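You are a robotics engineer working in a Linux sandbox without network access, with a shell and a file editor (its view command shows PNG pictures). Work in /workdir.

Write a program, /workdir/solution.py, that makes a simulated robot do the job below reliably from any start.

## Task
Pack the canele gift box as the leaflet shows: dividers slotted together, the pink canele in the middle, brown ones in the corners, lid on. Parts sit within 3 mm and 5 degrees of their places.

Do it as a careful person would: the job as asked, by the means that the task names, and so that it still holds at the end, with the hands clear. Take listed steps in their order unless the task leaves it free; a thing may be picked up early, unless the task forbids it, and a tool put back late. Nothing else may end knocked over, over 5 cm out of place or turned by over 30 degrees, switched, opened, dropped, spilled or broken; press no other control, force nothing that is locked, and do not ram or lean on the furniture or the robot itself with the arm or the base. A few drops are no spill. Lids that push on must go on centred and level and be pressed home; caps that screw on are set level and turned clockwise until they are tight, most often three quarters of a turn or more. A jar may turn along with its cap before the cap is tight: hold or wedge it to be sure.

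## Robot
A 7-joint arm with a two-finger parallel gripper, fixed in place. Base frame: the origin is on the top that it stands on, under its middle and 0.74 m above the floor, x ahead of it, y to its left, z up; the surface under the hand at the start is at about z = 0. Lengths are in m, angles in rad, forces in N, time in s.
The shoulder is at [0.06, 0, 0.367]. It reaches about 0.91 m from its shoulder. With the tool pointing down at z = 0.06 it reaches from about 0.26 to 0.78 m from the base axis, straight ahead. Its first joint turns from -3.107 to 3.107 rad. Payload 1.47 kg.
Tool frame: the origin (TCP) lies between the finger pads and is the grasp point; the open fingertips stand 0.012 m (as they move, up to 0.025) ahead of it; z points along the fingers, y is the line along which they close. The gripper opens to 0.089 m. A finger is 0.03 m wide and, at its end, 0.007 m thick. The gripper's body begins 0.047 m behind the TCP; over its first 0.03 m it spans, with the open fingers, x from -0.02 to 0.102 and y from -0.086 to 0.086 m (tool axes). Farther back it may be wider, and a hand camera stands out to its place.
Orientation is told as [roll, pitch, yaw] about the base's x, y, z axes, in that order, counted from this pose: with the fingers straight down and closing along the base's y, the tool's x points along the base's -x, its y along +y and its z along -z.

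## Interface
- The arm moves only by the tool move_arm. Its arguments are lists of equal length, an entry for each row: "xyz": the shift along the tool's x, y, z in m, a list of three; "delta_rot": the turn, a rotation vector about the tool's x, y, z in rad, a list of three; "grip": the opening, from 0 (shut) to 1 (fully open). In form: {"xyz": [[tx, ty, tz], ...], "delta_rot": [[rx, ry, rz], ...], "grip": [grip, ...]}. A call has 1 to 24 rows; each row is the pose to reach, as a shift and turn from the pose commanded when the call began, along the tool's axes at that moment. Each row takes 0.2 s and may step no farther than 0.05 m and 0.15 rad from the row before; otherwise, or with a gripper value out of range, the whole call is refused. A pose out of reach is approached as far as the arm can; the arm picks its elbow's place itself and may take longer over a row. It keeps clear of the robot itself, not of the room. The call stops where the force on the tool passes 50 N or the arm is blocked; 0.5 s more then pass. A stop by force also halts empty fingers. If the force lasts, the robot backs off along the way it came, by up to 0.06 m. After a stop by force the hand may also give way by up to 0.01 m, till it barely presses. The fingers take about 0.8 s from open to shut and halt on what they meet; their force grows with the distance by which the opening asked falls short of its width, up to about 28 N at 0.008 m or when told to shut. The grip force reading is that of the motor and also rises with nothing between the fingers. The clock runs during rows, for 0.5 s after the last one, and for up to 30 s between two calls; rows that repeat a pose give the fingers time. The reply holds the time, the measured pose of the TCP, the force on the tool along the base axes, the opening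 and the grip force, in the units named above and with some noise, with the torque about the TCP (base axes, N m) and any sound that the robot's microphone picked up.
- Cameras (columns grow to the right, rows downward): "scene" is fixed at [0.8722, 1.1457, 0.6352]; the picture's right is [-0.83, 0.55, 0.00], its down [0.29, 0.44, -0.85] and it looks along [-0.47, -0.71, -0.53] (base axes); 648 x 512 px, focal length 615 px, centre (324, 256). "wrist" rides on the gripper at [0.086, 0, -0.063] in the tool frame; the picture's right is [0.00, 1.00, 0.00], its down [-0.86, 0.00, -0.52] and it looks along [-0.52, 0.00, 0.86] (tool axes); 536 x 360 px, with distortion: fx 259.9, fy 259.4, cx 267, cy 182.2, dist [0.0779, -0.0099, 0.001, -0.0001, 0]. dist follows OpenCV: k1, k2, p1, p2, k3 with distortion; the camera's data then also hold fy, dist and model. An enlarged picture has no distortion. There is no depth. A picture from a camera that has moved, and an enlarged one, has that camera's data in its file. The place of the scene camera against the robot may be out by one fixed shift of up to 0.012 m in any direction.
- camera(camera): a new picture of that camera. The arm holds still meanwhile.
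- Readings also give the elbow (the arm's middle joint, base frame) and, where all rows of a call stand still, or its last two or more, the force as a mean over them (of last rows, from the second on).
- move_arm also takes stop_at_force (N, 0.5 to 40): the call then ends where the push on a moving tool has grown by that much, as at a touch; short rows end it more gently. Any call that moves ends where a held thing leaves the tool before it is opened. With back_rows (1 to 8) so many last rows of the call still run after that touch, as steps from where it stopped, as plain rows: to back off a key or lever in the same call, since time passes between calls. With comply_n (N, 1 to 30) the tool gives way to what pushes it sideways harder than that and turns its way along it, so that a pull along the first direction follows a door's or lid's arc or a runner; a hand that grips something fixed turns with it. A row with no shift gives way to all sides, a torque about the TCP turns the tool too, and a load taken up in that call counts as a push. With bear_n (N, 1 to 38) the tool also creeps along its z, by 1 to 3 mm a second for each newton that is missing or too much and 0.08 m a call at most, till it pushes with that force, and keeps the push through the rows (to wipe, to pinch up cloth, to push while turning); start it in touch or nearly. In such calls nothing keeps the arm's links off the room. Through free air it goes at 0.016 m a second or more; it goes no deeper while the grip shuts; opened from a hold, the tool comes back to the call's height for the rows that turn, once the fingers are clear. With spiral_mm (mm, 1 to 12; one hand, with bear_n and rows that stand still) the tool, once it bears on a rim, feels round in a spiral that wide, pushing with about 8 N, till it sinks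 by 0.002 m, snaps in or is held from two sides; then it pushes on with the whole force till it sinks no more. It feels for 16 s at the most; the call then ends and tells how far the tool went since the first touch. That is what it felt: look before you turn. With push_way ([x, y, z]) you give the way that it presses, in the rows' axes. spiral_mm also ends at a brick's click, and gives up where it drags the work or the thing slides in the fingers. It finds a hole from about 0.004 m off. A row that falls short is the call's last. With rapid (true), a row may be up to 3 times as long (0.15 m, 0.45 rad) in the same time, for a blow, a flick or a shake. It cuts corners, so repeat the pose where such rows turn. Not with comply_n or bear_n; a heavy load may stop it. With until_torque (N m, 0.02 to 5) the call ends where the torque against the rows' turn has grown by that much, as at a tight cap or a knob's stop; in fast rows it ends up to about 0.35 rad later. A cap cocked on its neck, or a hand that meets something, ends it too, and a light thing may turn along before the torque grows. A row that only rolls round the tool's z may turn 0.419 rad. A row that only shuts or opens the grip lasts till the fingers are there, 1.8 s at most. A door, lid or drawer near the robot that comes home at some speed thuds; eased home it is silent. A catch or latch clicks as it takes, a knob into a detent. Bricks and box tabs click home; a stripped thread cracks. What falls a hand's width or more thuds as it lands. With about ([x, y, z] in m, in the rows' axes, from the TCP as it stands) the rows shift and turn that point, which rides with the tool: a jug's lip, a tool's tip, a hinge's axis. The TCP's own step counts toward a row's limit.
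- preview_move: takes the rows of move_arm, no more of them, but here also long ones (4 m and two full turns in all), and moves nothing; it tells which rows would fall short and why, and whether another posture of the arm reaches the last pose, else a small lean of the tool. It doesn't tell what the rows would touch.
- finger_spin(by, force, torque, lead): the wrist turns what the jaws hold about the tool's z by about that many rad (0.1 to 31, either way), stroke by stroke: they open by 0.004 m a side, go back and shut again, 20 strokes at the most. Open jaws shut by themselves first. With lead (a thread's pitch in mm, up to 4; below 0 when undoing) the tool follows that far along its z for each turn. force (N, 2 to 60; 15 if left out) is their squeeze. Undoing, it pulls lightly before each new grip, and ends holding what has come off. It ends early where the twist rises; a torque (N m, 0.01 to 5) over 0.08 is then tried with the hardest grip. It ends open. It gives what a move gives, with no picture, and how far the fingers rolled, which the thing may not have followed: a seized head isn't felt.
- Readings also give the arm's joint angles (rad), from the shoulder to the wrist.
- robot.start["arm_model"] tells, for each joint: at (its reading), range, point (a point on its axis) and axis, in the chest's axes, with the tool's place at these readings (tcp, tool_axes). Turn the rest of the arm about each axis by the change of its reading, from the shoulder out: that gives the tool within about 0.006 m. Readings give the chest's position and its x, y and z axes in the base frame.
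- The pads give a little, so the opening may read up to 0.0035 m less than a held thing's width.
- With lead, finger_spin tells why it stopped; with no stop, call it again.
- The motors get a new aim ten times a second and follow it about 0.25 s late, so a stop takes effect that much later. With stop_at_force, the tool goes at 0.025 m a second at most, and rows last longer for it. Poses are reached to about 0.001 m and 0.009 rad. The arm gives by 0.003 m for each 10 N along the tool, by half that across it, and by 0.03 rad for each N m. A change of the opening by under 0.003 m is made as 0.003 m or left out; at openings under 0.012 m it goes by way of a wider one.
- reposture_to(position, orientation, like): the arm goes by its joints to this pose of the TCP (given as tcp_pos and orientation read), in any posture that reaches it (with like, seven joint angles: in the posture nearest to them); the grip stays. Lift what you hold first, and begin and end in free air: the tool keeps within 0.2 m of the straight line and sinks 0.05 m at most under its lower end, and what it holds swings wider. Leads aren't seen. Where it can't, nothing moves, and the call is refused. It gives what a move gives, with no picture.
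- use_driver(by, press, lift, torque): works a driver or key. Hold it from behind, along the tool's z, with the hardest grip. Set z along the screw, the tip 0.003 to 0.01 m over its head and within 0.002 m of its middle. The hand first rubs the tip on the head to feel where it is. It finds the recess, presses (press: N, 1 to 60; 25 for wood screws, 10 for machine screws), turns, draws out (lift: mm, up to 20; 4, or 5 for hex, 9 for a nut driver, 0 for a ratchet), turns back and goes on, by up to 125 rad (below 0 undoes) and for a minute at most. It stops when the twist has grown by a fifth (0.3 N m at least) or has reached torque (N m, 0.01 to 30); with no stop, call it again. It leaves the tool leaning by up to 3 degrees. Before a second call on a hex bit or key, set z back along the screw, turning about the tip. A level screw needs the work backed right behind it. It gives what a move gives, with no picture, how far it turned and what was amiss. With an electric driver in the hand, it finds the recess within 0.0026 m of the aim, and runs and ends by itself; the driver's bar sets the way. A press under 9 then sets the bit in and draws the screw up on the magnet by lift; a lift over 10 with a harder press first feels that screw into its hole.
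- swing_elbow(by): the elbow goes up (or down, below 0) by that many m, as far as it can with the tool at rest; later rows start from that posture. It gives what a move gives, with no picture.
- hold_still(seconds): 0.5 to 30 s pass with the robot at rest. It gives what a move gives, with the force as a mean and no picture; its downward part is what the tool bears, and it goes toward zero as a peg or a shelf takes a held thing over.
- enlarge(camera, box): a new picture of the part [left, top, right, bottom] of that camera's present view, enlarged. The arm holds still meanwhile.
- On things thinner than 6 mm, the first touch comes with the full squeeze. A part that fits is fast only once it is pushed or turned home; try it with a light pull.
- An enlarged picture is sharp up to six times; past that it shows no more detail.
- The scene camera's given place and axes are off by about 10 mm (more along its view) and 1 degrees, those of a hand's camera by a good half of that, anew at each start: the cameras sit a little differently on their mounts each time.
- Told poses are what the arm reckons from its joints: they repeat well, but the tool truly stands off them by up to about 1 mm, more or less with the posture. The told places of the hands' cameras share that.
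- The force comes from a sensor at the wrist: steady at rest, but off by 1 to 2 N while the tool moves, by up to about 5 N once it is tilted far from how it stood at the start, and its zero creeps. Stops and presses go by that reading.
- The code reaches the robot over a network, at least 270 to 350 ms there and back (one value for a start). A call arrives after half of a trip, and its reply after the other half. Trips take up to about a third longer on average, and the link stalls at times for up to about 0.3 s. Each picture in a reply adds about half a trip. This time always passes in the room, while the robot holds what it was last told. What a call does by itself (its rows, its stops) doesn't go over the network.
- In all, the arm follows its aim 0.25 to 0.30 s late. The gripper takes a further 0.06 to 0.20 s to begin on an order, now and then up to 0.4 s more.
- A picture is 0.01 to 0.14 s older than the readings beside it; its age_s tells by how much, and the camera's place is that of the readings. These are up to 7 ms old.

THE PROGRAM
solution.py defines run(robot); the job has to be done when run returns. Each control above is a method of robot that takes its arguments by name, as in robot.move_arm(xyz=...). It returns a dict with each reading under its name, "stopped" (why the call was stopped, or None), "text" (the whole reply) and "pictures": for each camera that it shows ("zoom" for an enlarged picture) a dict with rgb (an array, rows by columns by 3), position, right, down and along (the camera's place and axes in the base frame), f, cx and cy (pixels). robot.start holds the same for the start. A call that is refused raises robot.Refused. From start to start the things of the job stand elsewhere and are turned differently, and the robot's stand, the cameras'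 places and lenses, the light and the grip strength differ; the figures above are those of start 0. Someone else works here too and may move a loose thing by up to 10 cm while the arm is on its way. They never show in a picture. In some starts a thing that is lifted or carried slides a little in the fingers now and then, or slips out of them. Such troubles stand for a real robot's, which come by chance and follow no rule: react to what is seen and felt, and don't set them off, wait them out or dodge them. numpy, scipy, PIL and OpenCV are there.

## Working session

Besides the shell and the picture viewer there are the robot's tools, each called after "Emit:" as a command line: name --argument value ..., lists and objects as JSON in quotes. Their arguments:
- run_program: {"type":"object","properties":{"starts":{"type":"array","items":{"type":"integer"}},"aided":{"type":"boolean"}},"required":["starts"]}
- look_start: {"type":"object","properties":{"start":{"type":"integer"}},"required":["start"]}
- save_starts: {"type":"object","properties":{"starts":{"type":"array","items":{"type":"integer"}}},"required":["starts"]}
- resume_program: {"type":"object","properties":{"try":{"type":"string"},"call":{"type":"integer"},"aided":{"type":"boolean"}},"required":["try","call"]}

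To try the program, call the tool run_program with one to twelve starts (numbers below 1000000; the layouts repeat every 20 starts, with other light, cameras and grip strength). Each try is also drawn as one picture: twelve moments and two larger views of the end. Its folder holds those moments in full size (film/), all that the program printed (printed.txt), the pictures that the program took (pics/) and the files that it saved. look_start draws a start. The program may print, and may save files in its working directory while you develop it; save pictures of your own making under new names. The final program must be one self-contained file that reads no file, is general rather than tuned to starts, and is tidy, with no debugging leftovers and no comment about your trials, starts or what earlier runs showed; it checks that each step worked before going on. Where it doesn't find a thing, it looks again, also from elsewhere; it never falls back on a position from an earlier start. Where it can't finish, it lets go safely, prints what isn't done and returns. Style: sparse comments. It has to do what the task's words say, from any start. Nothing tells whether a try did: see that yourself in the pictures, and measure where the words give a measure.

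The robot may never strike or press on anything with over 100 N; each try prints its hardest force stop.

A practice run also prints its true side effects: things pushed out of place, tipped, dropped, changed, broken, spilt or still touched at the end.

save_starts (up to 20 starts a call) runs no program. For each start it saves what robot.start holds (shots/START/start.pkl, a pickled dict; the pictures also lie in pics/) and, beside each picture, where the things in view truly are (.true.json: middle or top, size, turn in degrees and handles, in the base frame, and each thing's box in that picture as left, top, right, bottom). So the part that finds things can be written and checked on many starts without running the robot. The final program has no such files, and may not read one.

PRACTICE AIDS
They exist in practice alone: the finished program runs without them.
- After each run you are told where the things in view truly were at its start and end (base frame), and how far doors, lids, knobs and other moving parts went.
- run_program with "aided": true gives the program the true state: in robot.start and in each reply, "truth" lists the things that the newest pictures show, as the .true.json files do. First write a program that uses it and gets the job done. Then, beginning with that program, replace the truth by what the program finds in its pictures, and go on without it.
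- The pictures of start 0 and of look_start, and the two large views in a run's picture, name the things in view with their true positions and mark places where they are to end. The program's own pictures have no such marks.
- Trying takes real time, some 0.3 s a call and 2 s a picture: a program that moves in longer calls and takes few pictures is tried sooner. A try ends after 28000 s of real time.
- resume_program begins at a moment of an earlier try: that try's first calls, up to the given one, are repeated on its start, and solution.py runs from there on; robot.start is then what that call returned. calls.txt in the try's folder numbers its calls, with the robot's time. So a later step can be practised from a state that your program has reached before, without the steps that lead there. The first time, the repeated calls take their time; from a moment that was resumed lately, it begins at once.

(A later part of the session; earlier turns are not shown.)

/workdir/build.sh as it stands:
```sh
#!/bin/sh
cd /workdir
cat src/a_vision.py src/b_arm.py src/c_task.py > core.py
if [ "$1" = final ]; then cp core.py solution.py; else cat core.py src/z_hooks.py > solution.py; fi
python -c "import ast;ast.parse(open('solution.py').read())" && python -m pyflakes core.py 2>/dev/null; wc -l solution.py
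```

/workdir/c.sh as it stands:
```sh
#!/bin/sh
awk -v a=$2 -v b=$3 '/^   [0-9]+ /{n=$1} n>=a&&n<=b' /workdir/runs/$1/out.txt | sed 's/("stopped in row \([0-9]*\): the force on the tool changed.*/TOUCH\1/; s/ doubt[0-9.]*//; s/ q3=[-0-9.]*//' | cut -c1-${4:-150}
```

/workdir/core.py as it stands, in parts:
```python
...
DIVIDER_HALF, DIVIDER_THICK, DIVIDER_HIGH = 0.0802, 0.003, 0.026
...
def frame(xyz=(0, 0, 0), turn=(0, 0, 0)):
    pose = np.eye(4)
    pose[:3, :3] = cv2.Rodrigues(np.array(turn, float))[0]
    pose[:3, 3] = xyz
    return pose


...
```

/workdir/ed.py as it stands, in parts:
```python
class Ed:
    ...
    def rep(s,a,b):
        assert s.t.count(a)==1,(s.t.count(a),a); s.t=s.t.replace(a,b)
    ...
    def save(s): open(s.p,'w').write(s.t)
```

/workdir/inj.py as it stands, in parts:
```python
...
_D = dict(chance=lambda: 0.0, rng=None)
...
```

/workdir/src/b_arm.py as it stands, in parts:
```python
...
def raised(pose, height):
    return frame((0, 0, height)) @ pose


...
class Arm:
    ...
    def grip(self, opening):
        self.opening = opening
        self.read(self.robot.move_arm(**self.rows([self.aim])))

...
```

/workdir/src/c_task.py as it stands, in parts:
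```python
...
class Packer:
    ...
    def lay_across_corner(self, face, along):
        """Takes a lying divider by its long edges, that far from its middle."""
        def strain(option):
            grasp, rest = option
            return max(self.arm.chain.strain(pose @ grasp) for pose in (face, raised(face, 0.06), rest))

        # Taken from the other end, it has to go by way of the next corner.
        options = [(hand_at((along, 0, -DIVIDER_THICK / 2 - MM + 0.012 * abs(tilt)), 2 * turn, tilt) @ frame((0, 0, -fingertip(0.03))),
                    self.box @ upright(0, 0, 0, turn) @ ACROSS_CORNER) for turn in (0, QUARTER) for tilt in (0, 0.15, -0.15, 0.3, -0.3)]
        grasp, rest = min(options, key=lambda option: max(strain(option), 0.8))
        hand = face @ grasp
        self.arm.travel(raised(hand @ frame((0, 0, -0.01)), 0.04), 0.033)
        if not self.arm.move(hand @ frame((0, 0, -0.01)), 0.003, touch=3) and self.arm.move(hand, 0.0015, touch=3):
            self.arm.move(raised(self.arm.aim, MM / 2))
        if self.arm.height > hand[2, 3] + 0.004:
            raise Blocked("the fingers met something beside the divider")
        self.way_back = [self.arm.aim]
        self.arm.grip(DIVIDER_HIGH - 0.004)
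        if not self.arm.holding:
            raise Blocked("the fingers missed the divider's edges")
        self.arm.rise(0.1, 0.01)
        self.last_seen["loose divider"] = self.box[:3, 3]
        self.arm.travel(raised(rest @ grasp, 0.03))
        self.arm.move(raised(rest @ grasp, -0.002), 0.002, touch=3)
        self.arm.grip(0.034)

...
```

```bash
cd /workdir && ./c.sh 030_start33 93 205 200 | grep -v "fit#.*box" | head -120
```

```text
   93 move t175 [417.6 394.2 100.7] F[0.1, 0.1, 0.5] w0.0/0.0 g16.3 q=0.6,-0.1,2.0,0.1,0.6,0.7 e0.59  
INJECTED drop row 13 of 13
TROUBLE pack_divider the move was stopped: the held thing left the tool (injected) call 93
   94 move t177 [417.6 394.2 100.6] F[0.2, 0.0, 0.4] w12.0/12.0 g0.1 q=0.6,-0.1,2.0,0.1,0.6,0.7 e0.59  
   95 move t178 [417.1 393.6 117.8] F[0.2, -0.2, 0.2] w12.0/12.0 g0.0 q=0.5,-0.1,2.0,0.1,0.6,0.7 e0.60  
   96 hold t180 [417.5 394.  118. ] F[0.1, -0.2, 0.3] w12.0/-1.0 g0.0 q=0.5,-0.1,2.0,0.1,0.6,0.7 e0.60  
STEP pack_divider red
   97 move t182 [336.7 322.2 190.9] F[0.0, 0.2, 0.5] w88.8/88.8 g0.1 q=-0.0,-0.4,2.6,-0.7,0.4,1.4 e0.66  
   98 repo t183 [337.2 322.6 190.9] F[0.0, 0.1, 0.5] w88.8/-1.0 g0.1 q=-0.0,-0.4,2.6,-0.7,0.4,1.4 e0.66  
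     fit#99 divider_sits div-red [393.4 355.3 6.0 y5.3 t0.0] d[-0.  0.  0.] m0.00 n0 err [-28.6  24.3   0. ] tyaw -84.0 ttilt 0
   100 move t185 [336.2 323.5 191.9] F[0.0, 0.0, 0.2] w88.8/88.8 g0.1 q=-0.0,-0.4,2.6,-0.7,0.4,1.4 e0.66  
   101 repo t187 [337.1 322.5 191.7] F[0.0, 0.0, 0.1] w88.8/-1.0 g0.1 q=-0.0,-0.4,2.6,-0.7,0.4,1.4 e0.66  
   103 move t190 [365.4 450.9 255.2] F[0.1, -0.1, 0.3] w88.8/88.8 g0.1 q=0.2,-0.3,2.0,-0.2,0.7,1.1 e0.64  
   104 repo t192 [364.4 450.7 255.5] F[-0.2, 0.1, 0.3] w88.8/-1.0 g0.1 q=0.2,0.0,2.0,-0.3,0.8,1.2 e0.64  
   106 move t194 [363.9 372.1 171.1] F[-0.2, 0.3, 0.7] w43.3/43.0 g0.0 q=0.2,-0.1,2.4,-0.6,0.4,1.4 e0.64  
   108 move t196 [361.4 446.9 170.7] F[0.0, 0.1, 0.6] w43.3/43.0 g0.1 q=0.4,-0.0,2.1,-0.6,0.5,1.4 e0.62  
   110 move t198 [355.9 522.6 171. ] F[0.0, 0.2, 0.2] w43.3/43.0 g0.1 q=0.5,-0.0,1.8,-0.5,0.6,1.4 e0.59  
   DIVIDER red [ 33. 120.  10.] yaw -4 tilt 72 m0.93 ('err', array([-0. ,  0.4, -0.5]), 'tilt', 75)
STEP fetch_lying
STEP lay_across_corner
   112 move t205 [394.7 462.3 104.4] F[-0.3, 0.3, 0.2] w33.2/33.0 g0.1 q=0.6,0.4,2.0,-0.9,0.5,-0.7 e0.58  
   113 move t207 [405.4 441.8  79.7] F[0.0, 0.6, 0.3] w33.2/33.0 g0.2 q=0.6,0.2,2.0,-1.7,0.1,-0.7 e0.57  
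   114 move t211 [405.2 441.3  40.2] F[0.0, 0.9, 1.0] w32.8/33.0 g0.1 q=0.8,0.2,1.9,-1.9,0.1,-0.5 e0.54 touch3 
   115 move t212 [405.8 441.3  38.1] F[0.2, 0.3, 0.7] w33.2/33.0 g0.0 q=0.8,0.2,1.9,-1.9,0.1,-0.5 e0.54 touch3 TOUCH3
   116 move t214 [406.  441.7  39.3] F[0.1, 0.3, 0.4] w33.2/33.0 g0.1 q=0.8,0.2,1.9,-1.9,0.1,-0.5 e0.54  
TROUBLE lay_across_corner the fingers met something beside the divider call 116
   117 move t216 [405.9 441.3  89.5] F[-0.1, 0.3, 0.4] w33.2/33.0 g0.2 q=0.6,0.2,2.0,-1.6,0.1,-0.8 e0.57  
   118 move t221 [337.7 448.1  71.2] F[0.1, 0.1, 0.2] w0.0/0.0 g15.3 q=0.7,0.3,1.9,-0.3,0.7,0.5 e0.56  
   119 move t223 [317.9 447.7  65. ] F[-0.1, 0.0, 0.2] w0.0/0.0 g15.6 q=0.6,0.1,2.0,-0.2,0.5,1.1 e0.58  
   120 move t227 [316.9 447.   24.6] F[0.0, 0.0, 0.2] w0.0/0.0 g15.2 q=0.7,0.1,2.0,-0.2,0.4,1.1 e0.55 touch4 
   121 move t228 [317.4 447.7  25.9] F[0.1, 0.0, 0.1] w0.0/0.0 g15.5 q=0.7,0.1,2.0,-0.2,0.4,1.1 e0.55  
   122 move t231 [365.1 448.9  25.1] F[-0.2, 0.1, 0.3] w0.0/0.0 g15.7 q=0.8,0.1,1.9,-0.2,0.5,1.1 e0.54  
   123 move t232 [364.9 448.4 129.9] F[-0.1, 0.0, 0.1] w0.0/0.0 g15.1 q=0.5,0.2,1.9,-0.1,0.7,1.0 e0.59  
   124 move t235 [336.9 324.  192.2] F[0.1, 0.1, 0.1] w88.8/88.8 g0.0 q=-0.0,-0.0,2.6,-0.7,0.4,1.4 e0.66  
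   126 move t238 [382.2 435.2 256.5] F[-0.2, 0.0, 0.4] w88.8/88.8 g0.1 q=0.2,0.1,2.0,-0.3,0.8,1.1 e0.64  
   128 move t241 [410.7 508.4 171.3] F[-0.1, 0.2, 0.5] w43.3/43.0 g0.1 q=0.6,-0.0,1.8,-0.5,0.6,1.3 e0.59  
   130 move t243 [402.5 434.8 171.4] F[-0.3, -0.1, 0.2] w43.3/43.0 g0.0 q=0.4,-0.0,2.1,-0.5,0.5,1.3 e0.62  
   132 move t245 [393.8 359.4 171.1] F[0.1, 0.0, 0.1] w43.3/43.0 g0.0 q=0.2,-0.1,2.3,-0.6,0.4,1.3 e0.64  
   DIVIDER red [ 75. 108.   7.] yaw 170 tilt 60 m0.94 ('err', array([ 0.1,  0.9, -1.5]), 'tilt', 62)
STEP fetch_lying
STEP lay_across_corner
   134 move t250 [527.9 416.8  73.4] F[-0.1, 0.4, 0.4] w33.2/33.0 g0.1 q=0.9,0.6,1.9,-0.0,0.2,0.6 e0.52  
   135 repo t252 [526.8 417.3  73.3] F[-0.1, 0.0, 0.1] w33.2/-1.0 g0.1 q=0.8,0.0,1.8,1.1,0.4,-0.2 e0.54  
   136 move t256 [527.3 417.1  32.5] F[-0.1, 0.1, 0.5] w33.2/33.0 g0.0 q=0.9,0.1,1.7,1.1,0.3,-0.3 e0.51 touch3 
   137 move t258 [528.  417.5  32.4] F[-0.2, -0.1, 1.0] w33.2/33.0 g0.0 q=0.9,0.1,1.7,1.1,0.3,-0.3 e0.51 touch3 TOUCH3
   138 move t259 [528.  417.6  32.4] F[-0.2, 0.1, 0.9] w33.2/33.0 g0.1 q=0.9,0.1,1.7,1.1,0.3,-0.3 e0.51  
TROUBLE lay_across_corner the fingers met something beside the divider call 138
   139 move t261 [528.7 417.3  89.6] F[-0.4, 0.1, 0.2] w33.2/33.0 g0.0 q=0.7,0.0,1.8,1.0,0.4,-0.1 e0.55  
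   140 move t264 [362.  447.1  68.6] F[-0.1, 0.0, 0.1] w0.0/0.0 g16.1 q=0.7,-0.4,1.9,0.5,0.6,0.7 e0.56  
   141 repo t265 [361.5 446.7  68.3] F[0.0, 0.0, 0.2] w0.0/-1.0 g15.7 q=0.7,0.0,1.9,-0.0,0.5,1.1 e0.57  
   142 move t269 [361.4 446.8  27. ] F[0.0, 0.1, 0.5] w0.0/0.0 g15.6 q=0.8,-0.0,1.9,0.0,0.5,1.1 e0.54 touch4 
   143 move t270 [361.4 446.8  28.2] F[0.1, 0.0, 0.1] w0.0/0.0 g16.3 q=0.8,-0.0,1.9,0.0,0.5,1.1 e0.55  
   144 move t272 [386.7 444.8  28.1] F[-0.3, -0.1, 0.4] w0.0/0.0 g15.4 q=0.8,-0.0,1.9,0.0,0.5,1.0 e0.54  
   145 move t274 [385.5 443.6 129.1] F[-0.2, 0.0, -0.3] w0.0/0.0 g15.4 q=0.5,-0.0,1.9,0.0,0.7,1.0 e0.59  
   146 move t276 [336.4 319.5 191.3] F[0.1, 0.3, 0.4] w88.8/88.8 g0.1 q=-0.0,-0.2,2.6,-0.7,0.4,1.4 e0.66  
   148 move t279 [423.7 424.6 255.3] F[-0.1, 0.1, 0.3] w88.8/88.8 g0.0 q=0.3,-0.1,2.0,-0.2,0.7,1.0 e0.64  
   150 move t282 [431.7 506.9 171.6] F[-0.1, 0.0, 0.0] w43.3/43.0 g0.0 q=0.6,-0.2,1.8,-0.3,0.6,1.2 e0.58  
   152 move t284 [422.7 434.1 170.7] F[0.2, -0.1, 0.3] w43.3/43.0 g0.1 q=0.4,-0.2,2.1,-0.4,0.5,1.2 e0.61  
   154 move t286 [414.3 358.3 171.2] F[0.0, 0.0, 0.1] w43.3/43.0 g0.1 q=0.3,-0.3,2.3,-0.5,0.4,1.2 e0.64  
   DIVIDER red [ 95. 105.   6.] yaw 170 tilt 60 m0.95 ('err', array([ 0. , -0. , -0.5]), 'tilt', 62)
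STEP fetch_lying
STEP lay_across_corner
   156 move t291 [547.5 415.6  72.8] F[0.0, 0.2, 0.4] w33.2/33.0 g0.1 q=0.9,0.5,1.8,0.2,0.2,0.4 e0.51  
   157 repo t293 [548.4 415.8  73.1] F[-0.2, 0.2, 0.4] w33.2/-1.0 g0.1 q=0.8,0.0,1.7,1.0,0.4,-0.2 e0.53  
   158 move t297 [548.4 415.3  32.4] F[-0.3, 0.0, 0.6] w33.2/33.0 g0.0 q=0.9,0.1,1.7,1.1,0.4,-0.2 e0.50 touch3 
   159 move t298 [548.2 415.6  32.4] F[-0.1, 0.3, 0.5] w32.8/33.0 g0.1 q=0.9,0.1,1.7,1.1,0.4,-0.2 e0.50 touch3 TOUCH3
   160 move t300 [548.3 415.4  32.4] F[0.0, 0.3, 0.6] w33.2/33.0 g0.1 q=0.9,0.1,1.7,1.1,0.4,-0.2 e0.50  
TROUBLE lay_across_corner the fingers met something beside the divider call 160
TROUBLE fetch_lying the fingers met something beside the divider call 160
TROUBLE pack_divider the fingers met something beside the divider call 160
   161 move t301 [548.5 415.5  32.9] F[0.3, 0.9, 2.0] w44.8/45.2 g0.1 q=0.9,0.1,1.7,1.1,0.4,-0.2 e0.50  
   162 move t302 [547.6 415.5 118.8] F[-0.2, 0.1, 0.3] w45.2/45.2 g0.1 q=0.7,-0.0,1.8,0.9,0.5,-0.1 e0.56  
STEP pack_divider red
   163 move t305 [337.  319.1 191.9] F[-0.1, 0.0, 0.4] w88.8/88.8 g0.0 q=-0.0,-1.1,2.6,-0.7,0.4,1.4 e0.66  
   164 repo t308 [337.1 319.8 191.5] F[-0.2, 0.0, 0.2] w88.8/-1.0 g0.0 q=-0.0,-0.1,2.6,-0.7,0.4,1.4 e0.66  
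     fit#165 divider_sits div-red [393.7 351.1 6.0 y4.8 t0.0] d[ 0. -0.  0.] m0.00 n0 err [-28.3  25.1   0. ] tyaw -85.0 ttilt 0
   166 move t309 [336.6 319.3 191.6] F[-0.3, 0.2, 0.3] w88.8/88.8 g0.0 q=-0.0,-0.1,2.6,-0.7,0.4,1.4 e0.66  
   168 move t312 [444.7 422.4 255. ] F[-0.1, 0.1, 0.3] w88.8/88.8 g0.0 q=0.3,-0.1,1.9,-0.2,0.7,1.0 e0.63  
   170 move t315 [432.5 507.  171. ] F[-0.5, 0.1, 0.5] w42.8/43.0 g0.1 q=0.6,-0.1,1.8,-0.4,0.6,1.2 e0.58  
   172 move t317 [423.9 433.3 170.9] F[0.0, 0.2, 0.2] w42.4/43.0 g0.1 q=0.4,-0.1,2.1,-0.4,0.5,1.2 e0.61  
   174 move t319 [415.6 358.1 170.6] F[0.1, 0.2, 0.2] w42.4/43.0 g0.1 q=0.3,-0.2,2.3,-0.5,0.4,1.2 e0.64  
   DIVIDER red [ 95. 105.   6.] yaw 170 tilt 60 m0.96 ('err', array([-0.2, -0.3, -0.6]), 'tilt', 62)
STEP fetch_lying
STEP lay_across_corner
   176 move t323 [548.6 416.8  73.6] F[0.3, -0.2, 0.1] w32.3/33.0 g0.1 q=0.9,0.5,1.8,0.1,0.2,0.4 e0.51  
   177 repo t325 [548.6 416.4  73.1] F[-0.3, 0.1, 0.4] w32.3/-1.0 g0.1 q=0.8,0.0,1.7,1.0,0.4,-0.2 e0.53  
   178 move t330 [547.7 414.4  33.4] F[-0.2, 0.2, 0.6] w32.3/33.0 g0.1 q=0.9,0.1,1.7,1.1,0.4,-0.2 e0.50 touch3 
   179 move t331 [548.1 414.5  32.3] F[-0.1, 0.3, 0.6] w32.3/33.0 g0.1 q=0.9,0.1,1.7,1.1,0.4,-0.2 e0.50 touch3 TOUCH3
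   180 move t332 [548.2 414.4  32.3] F[-0.2, 0.2, 0.6] w32.3/33.0 g0.0 q=0.9,0.1,1.7,1.1,0.4,-0.2 e0.50  
TROUBLE lay_across_corner the fingers met something beside the divider call 180
TROUBLE fetch_lying the fingers met something beside the divider call 180
TROUBLE pack_divider the fingers met something beside the divider call 180
   181 move t334 [548.2 414.5  34.1] F[-0.3, 0.8, 2.0] w44.4/44.3 g0.1 q=0.9,0.1,1.7,1.1,0.4,-0.2 e0.51  
   182 move t336 [547.3 415.2 120.7] F[-0.1, 0.0, 0.4] w44.4/44.3 g0.1 q=0.7,0.0,1.8,0.9,0.5,-0.1 e0.56  
STEP pack_divider red
   183 move t338 [335.6 319.5 190.2] F[-0.1, -0.3, 0.1] w88.8/88.8 g0.1 q=-0.0,-1.1,2.6,-0.7,0.4,1.5 e0.66  
   184 repo t340 [336.7 319.8 191.5] F[-0.1, 0.0, 0.5] w88.8/-1.0 g0.1 q=-0.0,-0.5,2.6,-0.7,0.4,1.4 e0.66  
     fit#185 divider_sits div-red [393.4 351.3 6.0 y4.8 t0.0] d[0. 0. 0.] m0.00 n0 err [-28.6  25.3   0. ] tyaw -85.0 ttilt 0
   186 move t342 [336.9 318.4 191.8] F[0.0, 0.1, 0.2] w88.8/88.8 g0.0 q=-0.0,-0.5,2.6,-0.7,0.4,1.4 e0.66  
   187 repo t344 [336.7 320.  191.7] F[-0.3, 0.1, 0.4] w88.8/-1.0 g0.1 q=-0.0,-0.5,2.6,-0.7,0.4,1.4 e0.66  
   189 move t346 [443.7 422.7 255.1] F[-0.1, 0.2, 0.3] w88.8/88.8 g0.1 q=0.3,-0.4,1.9,-0.1,0.7,0.9 e0.63  
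   190 repo t348 [445.1 422.2 255.8] F[-0.2, -0.1, 0.3] w88.8/-1.0 g0.0 q=0.3,0.0,1.9,-0.3,0.7,1.0 e0.63  
   192 move t350 [430.5 507.7 171.3] F[-0.2, -0.1, 0.2] w43.3/43.0 g0.1 q=0.6,-0.0,1.8,-0.4,0.6,1.3 e0.58  
   194 move t353 [422.9 432.9 171.7] F[0.0, 0.3, 0.3] w43.3/43.0 g0.1 q=0.4,-0.1,2.1,-0.5,0.5,1.3 e0.61  
   196 move t355 [415.4 358.  171.3] F[-0.3, 0.1, 0.3] w43.3/43.0 g0.0 q=0.3,-0.1,2.3,-0.6,0.4,1.2 e0.64  
   DIVIDER red [ 95. 105.   7.] yaw 170 tilt 60 m0.95 ('err', array([-0.3, -0.1, -0.1]), 'tilt', 62)
STEP fetch_lying
STEP lay_across_corner
   198 move t360 [547.2 416.8  72.6] F[-0.3, 0.2, 0.3] w33.2/33.0 g0.1 q=0.9,0.6,1.8,0.1,0.2,0.5 e0.51  
   199 repo t363 [548.1 415.8  73. ] F[-0.6, 0.4, -0.1] w33.2/-1.0 g0.1 q=0.8,0.0,1.7,1.0,0.4,-0.2 e0.53  
   200 move t366 [548.6 415.3  33.3] F[0.0, 0.5, 0.5] w33.2/33.0 g0.0 q=0.9,0.1,1.7,1.0,0.4,-0.2 e0.50 touch3 
   201 move t368 [548.9 415.4  32.5] F[-0.4, 0.3, 0.9] w32.8/33.0 g0.1 q=0.9,0.1,1.7,1.0,0.4,-0.2 e0.50 touch3 TOUCH3
   202 move t369 [549.1 415.2  32.5] F[-0.4, 0.3, 0.7] w33.2/33.0 g0.0 q=0.9,0.1,1.7,1.0,0.4,-0.2 e0.50  
TROUBLE lay_across_corner the fingers met something beside the divider call 202
TROUBLE fetch_lying the fingers met something beside the divider call 202
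TROUBLE pack_divider the fingers met something beside the divider call 202
   203 move t371 [549.1 415.4  33.8] F[1.0, 0.7, 1.9] w44.8/45.2 g0.1 q=0.9,0.1,1.7,1.0,0.4,-0.2 e0.50  
   204 move t372 [548.  415.6 120.5] F[-0.3, 0.6, 0.4] w45.2/45.2 g0.1 q=0.7,-0.0,1.8,0.9,0.5,-0.1 e0.56  
STEP pack_divider red
   205 move t374 [336.5 319.6 190.7] F[-0.3, 0.1, 0.3] w88.8/88.8 g0.0 q=-0.0,-1.1,2.6,-0.7,0.4,1.4 e0.66  
```

```bash
cd /workdir && cat inj.py sc2.py sc3.py mkres.py ed.py; ls runs | tail -20
```

```text
"""inj.py FILE: builds solution.py with the practice scenario in FILE and a way to drop what is carried."""
import sys, subprocess
subprocess.run('./build.sh',shell=True,cwd='/workdir')
base='''
_D = dict(chance=lambda: 0.0, rng=None)
_move = Arm.move
def _move2(self, goal, step=0.045, opening=None, touch=None, eased=False):
    if _D["rng"] is None: _D["rng"] = np.random.default_rng(int(abs(self.robot.start["tcp_pos"][0]) * 1e4 + self.robot.start["pictures"]["wrist"]["rgb"].sum()) % 99991)
    if self.holding and not touch and apart(goal, self.aim) > 0.06 and _D["rng"].random() < _D["chance"]():
        poses = self.path(self.aim, goal, step, eased)[:22]
        k = int(_D["rng"].integers(1, len(poses) + 1))
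        rows = self.rows(poses[:k + 2]); wide = min(1, (self.width + 0.012) / FULL_OPENING)
        rows["grip"] = [g if i < k - 1 else wide for i, g in enumerate(rows["grip"])]
        self.read(self.robot.move_arm(**rows)); self.aim = poses[:k + 2][-1]
        self.grip(self.opening)
        _log("INJECTED drop row", k, "of", len(poses)); print("DROP", _S["n"], k, len(poses))
        raise Trouble("the move was stopped: the held thing left the tool (injected)")
    return _move(self, goal, step, opening, touch, eased)
Arm.move = _move2
'''
s=open('/workdir/solution.py').read().replace('#INJECT',base+open(sys.argv[1]).read())
open('/workdir/solution.py','w').write(s)
_D["on"] = False; _D["left"] = 0
_fc = Packer.fetch_canele
def _fc2(self, colour):
    _D["chance"] = lambda: 0.0
    held = _fc(self, colour)
    if _D["left"] > 0 and _D["rng"].random() < 0.45:
        _D["left"] -= 1; _D["chance"] = lambda: 1.0
    return held
Packer.fetch_canele = _fc2
_lg = Packer.let_go
def _lg2(self):
    _D["chance"] = lambda: 0.0
    return _lg(self)
Packer.let_go = _lg2
_sc = Packer.set_canele
def _sc2(self, goal):
    _D["chance"] = lambda: 0.0
    return _sc(self, goal)
Packer.set_canele = _sc2
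_D["left"] = 3
_fdv = Packer.fetch_divider
def _fdv2(self, colour):
    _D["chance"] = lambda: 0.0
    held = _fdv(self, colour)
    if _D["rng"].random() < 0.7: _D["chance"] = lambda: 1.0
    return held
Packer.fetch_divider = _fdv2
_lg = Packer.let_go
def _lg2(self):
    _D["chance"] = lambda: 0.0
    return _lg(self)
Packer.let_go = _lg2
_dih = Packer.divider_in_hand
def _dih2(self, *a):
    _D["chance"] = lambda: 0.0
    return _dih(self, *a)
Packer.divider_in_hand = _dih2
def _run(robot):
    P = Packer(robot); P.persist(P.get_bearings)
    try:
        for place in DIVIDER_PLACES: P.persist(P.pack_divider, *place)
        print("ALL IN")
    except Trouble as e: print("FAILED", e)
"""mkres.py RUN CALL CODE: builds a solution.py that goes on from that call with the packer's state restored."""
import sys, base64, pickle, subprocess
sys.path.insert(0,'/workdir/dev')
subprocess.run('./build.sh',shell=True,cwd='/workdir')
from r import *
R=Run(sys.argv[1]); call=int(sys.argv[2]); code=sys.argv[3]
n=max(k for k in R.pics if k<=call); w=R.view(n)
st=pickle.load(open('/workdir/shots/0/start.pkl','rb'))
wr=json.load(open(R.dir+'/pics/000_wrist.json')) if os.path.exists(R.dir+'/pics/000_wrist.json') else R.log['wrist']
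wr={k:wr[k] for k in ('position','right','down','along','f','cx','cy')}
S=dict(arm_model=st['arm_model'],chest=list(st['chest position']),wrist=wr,cih=between(w.hand,w.told).tolist(),mount=R.lens.mount.tolist(),tint=list(map(float,R.lens.tint)),box=w.box.tolist(),leaflet=R.log['leaflet'].tolist(),call=call)
src=open('/workdir/solution.py').read()
src=src.replace('#INJECT','''_R = _pickle.loads(__import__("base64").b64decode(%r))
def _run(robot):
    robot.start = dict(robot.start, arm_model=_R["arm_model"], pictures=dict(wrist=dict(_R["wrist"], rgb=np.zeros((360, 536, 3), np.uint8))))
    robot.start["chest position"] = _R["chest"]; _S["n"] = _R["call"]; _S["wrist"] = _R["wrist"]
    P = Packer(robot); arm = P.arm
    P.camera_in_hand = np.array(_R["cih"]); P.lens.mount = np.array(_R["mount"]); P.lens.tint = np.array(_R["tint"])
    P.box = np.array(_R["box"]); P.leaflet = np.array(_R["leaflet"]); _S["lens"] = (P.lens.mount, P.lens.tint); _S["leaflet"] = P.leaflet
    P.last_seen = dict(canele=apply(P.box, (0, -0.25, 0.01)), divider=apply(P.box, (0, 0.2, 0.01)), lid=apply(P.box, (0, 0.38, 0)))
    P.vacated = []
    if arm.holding: arm.opening = 0 if arm.squeeze > 15 else 0.0297
'''%base64.b64encode(pickle.dumps(S,2)).decode()+''.join('    '+l+'\n' for l in code.split('\n')))
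open('/workdir/solution.py','w').write(src)
class Ed:
    def __init__(s,p): s.p='/workdir/'+p; s.t=open(s.p).read()
    def rep(s,a,b):
        assert s.t.count(a)==1,(s.t.count(a),a); s.t=s.t.replace(a,b)
    def span(s,a,b,new):
        i=s.t.index(a); j=s.t.index(b,i) if b else len(s.t); s.t=s.t[:i]+new+s.t[j:]
    def save(s): open(s.p,'w').write(s.t)
028_start22
028_start23
028_start26
028_start28
028_start31
028_start38
028_start39
028_start41
029_start20
029_start22
029_start24
029_start26
029_start32
029_start39
030_start20
030_start22
030_start24
030_start26
030_start33
030_start37
```

```bash
cd /workdir && python - <<'E'
from ed import Ed
e=Ed('src/c_task.py')
e.rep('''        # Taken from the other end, it has to go by way of the next corner.
''','''        roll = np.arcsin(face[2, 1]) if along else 0  # at a free end, upright fingers get down to its lower edge
        face = raised(face @ frame(turn=(-roll, 0, 0)), -abs(np.sin(roll)) * DIVIDER_HIGH / 2)
        # Taken from the other end, it has to go by way of the next corner.
''')
e.rep("self.arm.grip(DIVIDER_HIGH - 0.004)","self.arm.grip(DIVIDER_HIGH * np.cos(roll) - 0.004)")
e.save()
E
python mkres.py 030_start33 162 'P.slotted = list(DIVIDER_PLACES[:2]); P.last_seen["loose divider"] = apply(P.box, (0.09, 0.1, 0)); P.last_seen["divider"] = apply(P.box, (0, 0.16, 0))
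P.in_doubt = True
P.pack_divider(*DIVIDER_PLACES[2]); print("IN")'; grep -n "STEP pack_divider\|last_seen\|mount" runs/030_start33/out.txt | head
```

```text
1643 solution.py
11:  mount [-4.6 -0.7 -1.9] [-0.1 -3.1  1.8] box [395.5 327.4 0.0 y5.0 t0.0] leaflet [247.5 295.4 0.0 y-0.0 t0.0] {'divider': array([0.409, 0.579, 0.01 ]), 'canele': array([0.399, 0.153, 0.01 ])}
12:STEP pack_divider white
39:STEP pack_divider white
62:STEP pack_divider red
86:STEP pack_divider red
104:STEP pack_divider red
174:STEP pack_divider red
198:STEP pack_divider red
224:STEP pack_divider red
335:STEP pack_divider red
```

Emit:
resume_program --try "030_start33" --call 162 --aided true

```text
start 33: the program ran to its end; ended at 314 s after 6 calls; force stops 0; side effects: none; picture: runs/031_start33/film.png
truly, at the start (base frame, m): paulownia box middle [0.395, 0.327, 0.016], turned 95.0 degrees; box divider middle [0.384, 0.483, 0.023], turned 167.0 degrees; box divider middle [0.392, 0.516, 0.023], turned 167.0 degrees; box divider middle [0.399, 0.549, 0.023], turned 167.0 degrees; box divider middle [0.407, 0.582, 0.023], turned 167.0 degrees; plain canele middle [0.325, 0.005, 0.029], turned 90.0 degrees; plain canele middle [0.325, 0.08, 0.029], turned 107.0 degrees; plain canele middle [0.325, 0.155, 0.029], turned 124.0 degrees; plain canele middle [0.4, 0.005, 0.029], turned 141.0 degrees; matcha canele middle [0.4, 0.08, 0.029], turned 158.0 degrees; matcha canele middle [0.4, 0.155, 0.029], turned 175.0 degrees; matcha canele middle [0.475, 0.005, 0.029], turned -168.0 degrees; matcha canele middle [0.475, 0.08, 0.029], turned -151.0 degrees; berry canele middle [0.475, 0.155, 0.029], turned -134.0 degrees; wooden box lid middle [0.454, 0.748, 0.036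], turned -108.0 degrees; canele board middle [0.4, 0.08, 0.005], turned 90.0 degrees
truly, at the end (base frame, m): paulownia box middle [0.395, 0.324, 0.016], turned 95.0 degrees; box divider middle [0.422, 0.326, 0.019], turned -85.0 degrees; box divider middle [0.368, 0.322, 0.019], turned -85.0 degrees; box divider middle [0.397, 0.297, 0.019], turned -175.0 degrees; box divider middle [0.482, 0.437, 0.007], turned 175.0 degrees; plain canele middle [0.325, 0.005, 0.029], turned 90.0 degrees; plain canele middle [0.325, 0.08, 0.029], turned 107.0 degrees; plain canele middle [0.325, 0.155, 0.029], turned 124.0 degrees; plain canele middle [0.4, 0.005, 0.029], turned 141.0 degrees; matcha canele middle [0.4, 0.08, 0.029], turned 158.0 degrees; matcha canele middle [0.4, 0.155, 0.029], turned 175.0 degrees; matcha canele middle [0.475, 0.005, 0.029], turned -168.0 degrees; matcha canele middle [0.475, 0.08, 0.029], turned -151.0 degrees; berry canele middle [0.475, 0.155, 0.029], turned -134.0 degrees; wooden box lid middle [0.454, 0.748, 0.036], turned -108.0 degrees; canele board middle [0.4, 0.08, 0.005], turned 90.0 degrees
IN
off  calls 168
```

```bash
cd /workdir && python mkres.py 030_start33 162 'P.slotted = list(DIVIDER_PLACES[:3]); P.last_seen["loose divider"] = apply(P.box, (0.09, 0.1, 0)); P.last_seen["divider"] = apply(P.box, (0, 0.16, 0))
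P.in_doubt = True
P.pack_divider(*DIVIDER_PLACES[3]); print("IN")'
```

```text
1643 solution.py
```

Emit:
resume_program --try "030_start33" --call 162 --aided true

```text
start 33: the program ran to its end; ended at 340 s after 21 calls; force stops 0; side effects: none; picture: runs/032_start33/film.png
truly, at the start (base frame, m): paulownia box middle [0.395, 0.327, 0.016], turned 95.0 degrees; box divider middle [0.384, 0.483, 0.023], turned 167.0 degrees; box divider middle [0.392, 0.516, 0.023], turned 167.0 degrees; box divider middle [0.399, 0.549, 0.023], turned 167.0 degrees; box divider middle [0.407, 0.582, 0.023], turned 167.0 degrees; plain canele middle [0.325, 0.005, 0.029], turned 90.0 degrees; plain canele middle [0.325, 0.08, 0.029], turned 107.0 degrees; plain canele middle [0.325, 0.155, 0.029], turned 124.0 degrees; plain canele middle [0.4, 0.005, 0.029], turned 141.0 degrees; matcha canele middle [0.4, 0.08, 0.029], turned 158.0 degrees; matcha canele middle [0.4, 0.155, 0.029], turned 175.0 degrees; matcha canele middle [0.475, 0.005, 0.029], turned -168.0 degrees; matcha canele middle [0.475, 0.08, 0.029], turned -151.0 degrees; berry canele middle [0.475, 0.155, 0.029], turned -134.0 degrees; wooden box lid middle [0.454, 0.748, 0.036], turned -108.0 degrees; canele board middle [0.4, 0.08, 0.005], turned 90.0 degrees
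truly, at the end (base frame, m): paulownia box middle [0.395, 0.324, 0.016], turned 95.0 degrees; box divider middle [0.422, 0.326, 0.019], turned -85.0 degrees; box divider middle [0.368, 0.322, 0.019], turned -85.0 degrees; box divider middle [0.397, 0.297, 0.019], turned -175.0 degrees; box divider middle [0.482, 0.437, 0.007], turned 175.0 degrees; matcha canele middle [0.475, 0.005, 0.029], turned -168.0 degrees; matcha canele middle [0.475, 0.08, 0.029], turned -151.0 degrees; berry canele middle [0.475, 0.155, 0.029], turned -134.0 degrees; wooden box lid middle [0.454, 0.748, 0.036], turned -108.0 degrees; divider board middle [0.395, 0.531, 0.01], turned 77.0 degrees; canele board middle [0.4, 0.08, 0.005], turned 90.0 degrees; canele box leaflet middle [0.153, 0.359, 0.133], turned 90.0 degrees
T 183 lay_across_corner the fingers met something beside the divider
T 183 fetch_lying the fingers met something beside the divider
T 183 pack_divider the fingers met something beside the divider
ce)
    ~~~~~~~~~~~~~~~~^^^^^^
  File "solution.py", line 1592, in g
    try: r = f(self, *a, **k)
             ~^^^^^^^^^^^^^^^
  File "solution.py", line 1092, in fetch_lying
    self.lay_across_corner(face, 0.068 * way if short < 0.005 else 0)
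    ~~~~~~~~~~~~~~~~~~~~~~^^^^^^^^^^^^^^^^^^^^^^^^^^^^^^^^^^^^^^^^^^^
  File "solution.py", line 1592, in g
    try: r = f(self, *a, **k)
             ~^^^^^^^^^^^^^^^
  File "solution.py", line 1076, in lay_across_corner
    raise Blocked("the fingers met something beside the divider")
<run_path>.Blocked: the fingers met something beside the divider

off  calls 183
```

```bash
cd /workdir && cat runs/032_start33/out.txt | grep -v "fit#.*box" | cut -c1-170 | head -40; ls runs/032_start33/pics | tail -8
```

```text
STEP pack_divider red
   163 move t305 [337.3 318.8 191.4] F[-0.1, 0.3, 0.2] w88.8/88.8 g0.1 q=-0.0,-1.0,2.6,-0.7,0.4,1.4 e0.66  
   164 repo t307 [335.8 319.3 191.4] F[0.0, 0.2, 0.2] w88.8/-1.0 g0.1 q=-0.0,-0.5,2.6,-0.7,0.4,1.4 e0.66  
     fit#165 divider_sits div-red [393.7 351.2 6.0 y4.9 t0.0] d[0. 0. 0.] m0.00 n0 doubt3.00 err [-28.3  25.2   0. ] tyaw -85.0 ttilt 0
   166 move t309 [337.5 319.4 191.5] F[0.1, 0.3, 0.5] w88.8/88.8 g0.1 q=-0.0,-0.5,2.6,-0.7,0.4,1.4 e0.66  
   167 repo t310 [336.1 319.3 191.4] F[-0.3, 0.1, 0.4] w88.8/-1.0 g0.0 q=-0.0,-0.5,2.6,-0.7,0.4,1.4 e0.66  
   169 move t313 [441.  429.  254.9] F[-0.3, 0.1, 0.2] w88.8/88.8 g0.1 q=0.3,-0.4,1.9,-0.1,0.7,0.9 e0.63  
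   170 repo t314 [440.3 428.2 255.6] F[0.0, 0.1, 0.0] w88.8/-1.0 g0.0 q=0.3,0.0,1.9,-0.3,0.8,1.0 e0.63  
   172 move t317 [433.1 507.3 171.4] F[0.1, 0.3, 0.5] w42.8/43.0 g0.0 q=0.6,-0.1,1.8,-0.4,0.6,1.3 e0.58  
   174 move t319 [424.4 433.5 171.2] F[-0.2, -0.1, 0.6] w42.4/43.0 g0.0 q=0.4,-0.1,2.1,-0.5,0.5,1.3 e0.61  
   176 move t321 [416.6 358.1 171. ] F[0.0, -0.2, 0.5] w42.8/43.0 g0.3 q=0.3,-0.1,2.3,-0.6,0.4,1.3 e0.64  
   DIVIDER red [ 95. 105.   6.] yaw 170 tilt 60 m0.96 ('err', array([-0.1, -0.2, -0.9]), 'tilt', 62)
STEP fetch_lying
STEP lay_across_corner
   178 move t329 [526.7 420.4  86.4] F[-0.2, -0.2, 0.3] w32.3/33.0 g0.0 q=1.0,0.6,1.4,-0.6,0.9,-1.5 e0.49  
   179 move t331 [549.4 430.7  70.1] F[-0.2, 0.1, 0.1] w32.8/33.0 g0.0 q=1.1,0.6,1.3,-0.7,1.0,-2.0 e0.46  
   180 repo t333 [549.7 430.3  70.5] F[0.1, -0.2, -0.1] w32.3/-1.0 g0.1 q=1.0,0.0,1.3,-0.0,0.8,-2.3 e0.49  
   181 move t336 [550.  431.1  30. ] F[0.1, 0.0, 0.5] w32.3/33.0 g0.0 q=1.1,0.0,1.3,-0.0,0.8,-2.3 e0.46 touch3 
   182 move t338 [550.3 431.4  24.8] F[-0.4, -0.2, 0.7] w32.3/33.0 g0.1 q=1.1,0.0,1.3,-0.0,0.8,-2.3 e0.46 touch3 ("stopped in row 6: the force on the tool changed by as m
   183 move t340 [550.3 431.4  24.8] F[-0.3, 0.0, 0.5] w32.3/33.0 g0.1 q=1.1,0.0,1.3,-0.0,0.8,-2.3 e0.46  
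TROUBLE lay_across_corner the fingers met something beside the divider call 183
TROUBLE fetch_lying the fingers met something beside the divider call 183
TROUBLE pack_divider the fingers met something beside the divider call 183
Traceback (most recent call last):
  File "solution.py", line 1652, in run
    _run(_Proxy(_inject(robot)))
    ~~~~^^^^^^^^^^^^^^^^^^^^^^^^
  File "solution.py", line 1647, in _run
    P.pack_divider(*DIVIDER_PLACES[3]); print("IN")
    ~~~~~~~~~~~~~~^^^^^^^^^^^^^^^^^^^^
  File "solution.py", line 1592, in g
    try: r = f(self, *a, **k)
             ~^^^^^^^^^^^^^^^
  File "solution.py", line 1168, in pack_divider
    held = self.recover_divider(colour) if self.in_doubt else self.fetch_divider(colour)
           ~~~~~~~~~~~~~~~~~~~~^^^^^^^^
  File "solution.py", line 1115, in recover_divider
    self.fetch_lying(face)
    ~~~~~~~~~~~~~~~~^^^^^^
  File "solution.py", line 1592, in g
207_zoom.json
207_zoom.png
209_zoom.json
209_zoom.png
212_zoom.json
212_zoom.png
214_zoom.json
214_zoom.png
```

```bash
cd /workdir && python - <<'E'
from ed import Ed
e=Ed('src/c_task.py')
e.rep('''        face = raised(face @ frame(turn=(-roll, 0, 0)), -abs(np.sin(roll)) * DIVIDER_HIGH / 2)
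''','''        face = face @ frame(turn=(-roll, 0, 0))
        face[2, 3] = max(face[2, 3] - abs(np.sin(roll)) * DIVIDER_HIGH / 2, DIVIDER_THICK / 2)
''')
e.save()
E
python mkres.py 030_start33 162 'P.slotted = list(DIVIDER_PLACES[:3]); P.last_seen["loose divider"] = apply(P.box, (0.09, 0.1, 0)); P.last_seen["divider"] = apply(P.box, (0, 0.16, 0))
P.in_doubt = True
P.pack_divider(*DIVIDER_PLACES[3]); print("IN")'
```

```text
1644 solution.py
```

Emit:
resume_program --try "030_start33" --call 162 --aided true

```text
start 33: the program ran to its end; ended at 419 s after 60 calls; force stops 0; side effects: none; picture: runs/033_start33/film.png
truly, at the start (base frame, m): paulownia box middle [0.395, 0.327, 0.016], turned 95.0 degrees; box divider middle [0.384, 0.483, 0.023], turned 167.0 degrees; box divider middle [0.392, 0.516, 0.023], turned 167.0 degrees; box divider middle [0.399, 0.549, 0.023], turned 167.0 degrees; box divider middle [0.407, 0.582, 0.023], turned 167.0 degrees; plain canele middle [0.325, 0.005, 0.029], turned 90.0 degrees; plain canele middle [0.325, 0.08, 0.029], turned 107.0 degrees; plain canele middle [0.325, 0.155, 0.029], turned 124.0 degrees; plain canele middle [0.4, 0.005, 0.029], turned 141.0 degrees; matcha canele middle [0.4, 0.08, 0.029], turned 158.0 degrees; matcha canele middle [0.4, 0.155, 0.029], turned 175.0 degrees; matcha canele middle [0.475, 0.005, 0.029], turned -168.0 degrees; matcha canele middle [0.475, 0.08, 0.029], turned -151.0 degrees; berry canele middle [0.475, 0.155, 0.029], turned -134.0 degrees; wooden box lid middle [0.454, 0.748, 0.036], turned -108.0 degrees; canele board middle [0.4, 0.08, 0.005], turned 90.0 degrees
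truly, at the end (base frame, m): paulownia box middle [0.396, 0.324, 0.016], turned 95.0 degrees; box divider middle [0.423, 0.326, 0.019], turned -85.0 degrees; box divider middle [0.369, 0.322, 0.019], turned -85.0 degrees; box divider middle [0.399, 0.297, 0.019], turned -175.0 degrees; box divider middle [0.394, 0.351, 0.019], turned 5.0 degrees; plain canele middle [0.325, 0.005, 0.029], turned 90.0 degrees; plain canele middle [0.325, 0.08, 0.029], turned 107.0 degrees; plain canele middle [0.325, 0.155, 0.029], turned 124.0 degrees; plain canele middle [0.4, 0.005, 0.029], turned 141.0 degrees; matcha canele middle [0.4, 0.08, 0.029], turned 158.0 degrees; matcha canele middle [0.4, 0.155, 0.029], turned 175.0 degrees; matcha canele middle [0.475, 0.005, 0.029], turned -168.0 degrees; matcha canele middle [0.475, 0.08, 0.029], turned -151.0 degrees; berry canele middle [0.475, 0.155, 0.029], turned -134.0 degrees; wooden box lid middle [0.454, 0.748, 0.036], turned -108.0 degrees; divider board middle [0.395, 0.531, 0.01], turned 77.0 degrees
IN
off  calls 222
```

```bash
cd /workdir && cat > sc4.py <<'E'
_D["left"] = 1
_cl = Packer.carry_lid
def _cl2(self, held):
    if _D["left"] > 0:
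        _D["chance"] = lambda: 0.35
    r = _cl(self, held)
    if _D["left"] > 0:
        _D["chance"] = lambda: 1.0
    return r
Packer.carry_lid = _cl2
_lg = Packer.let_go
def _lg2(self):
    if _D["chance"]() > 0: _D["left"] = 0
    _D["chance"] = lambda: 0.0
    return _lg(self)
Packer.let_go = _lg2
E
python inj.py sc4.py
```

```text
1644 solution.py
```

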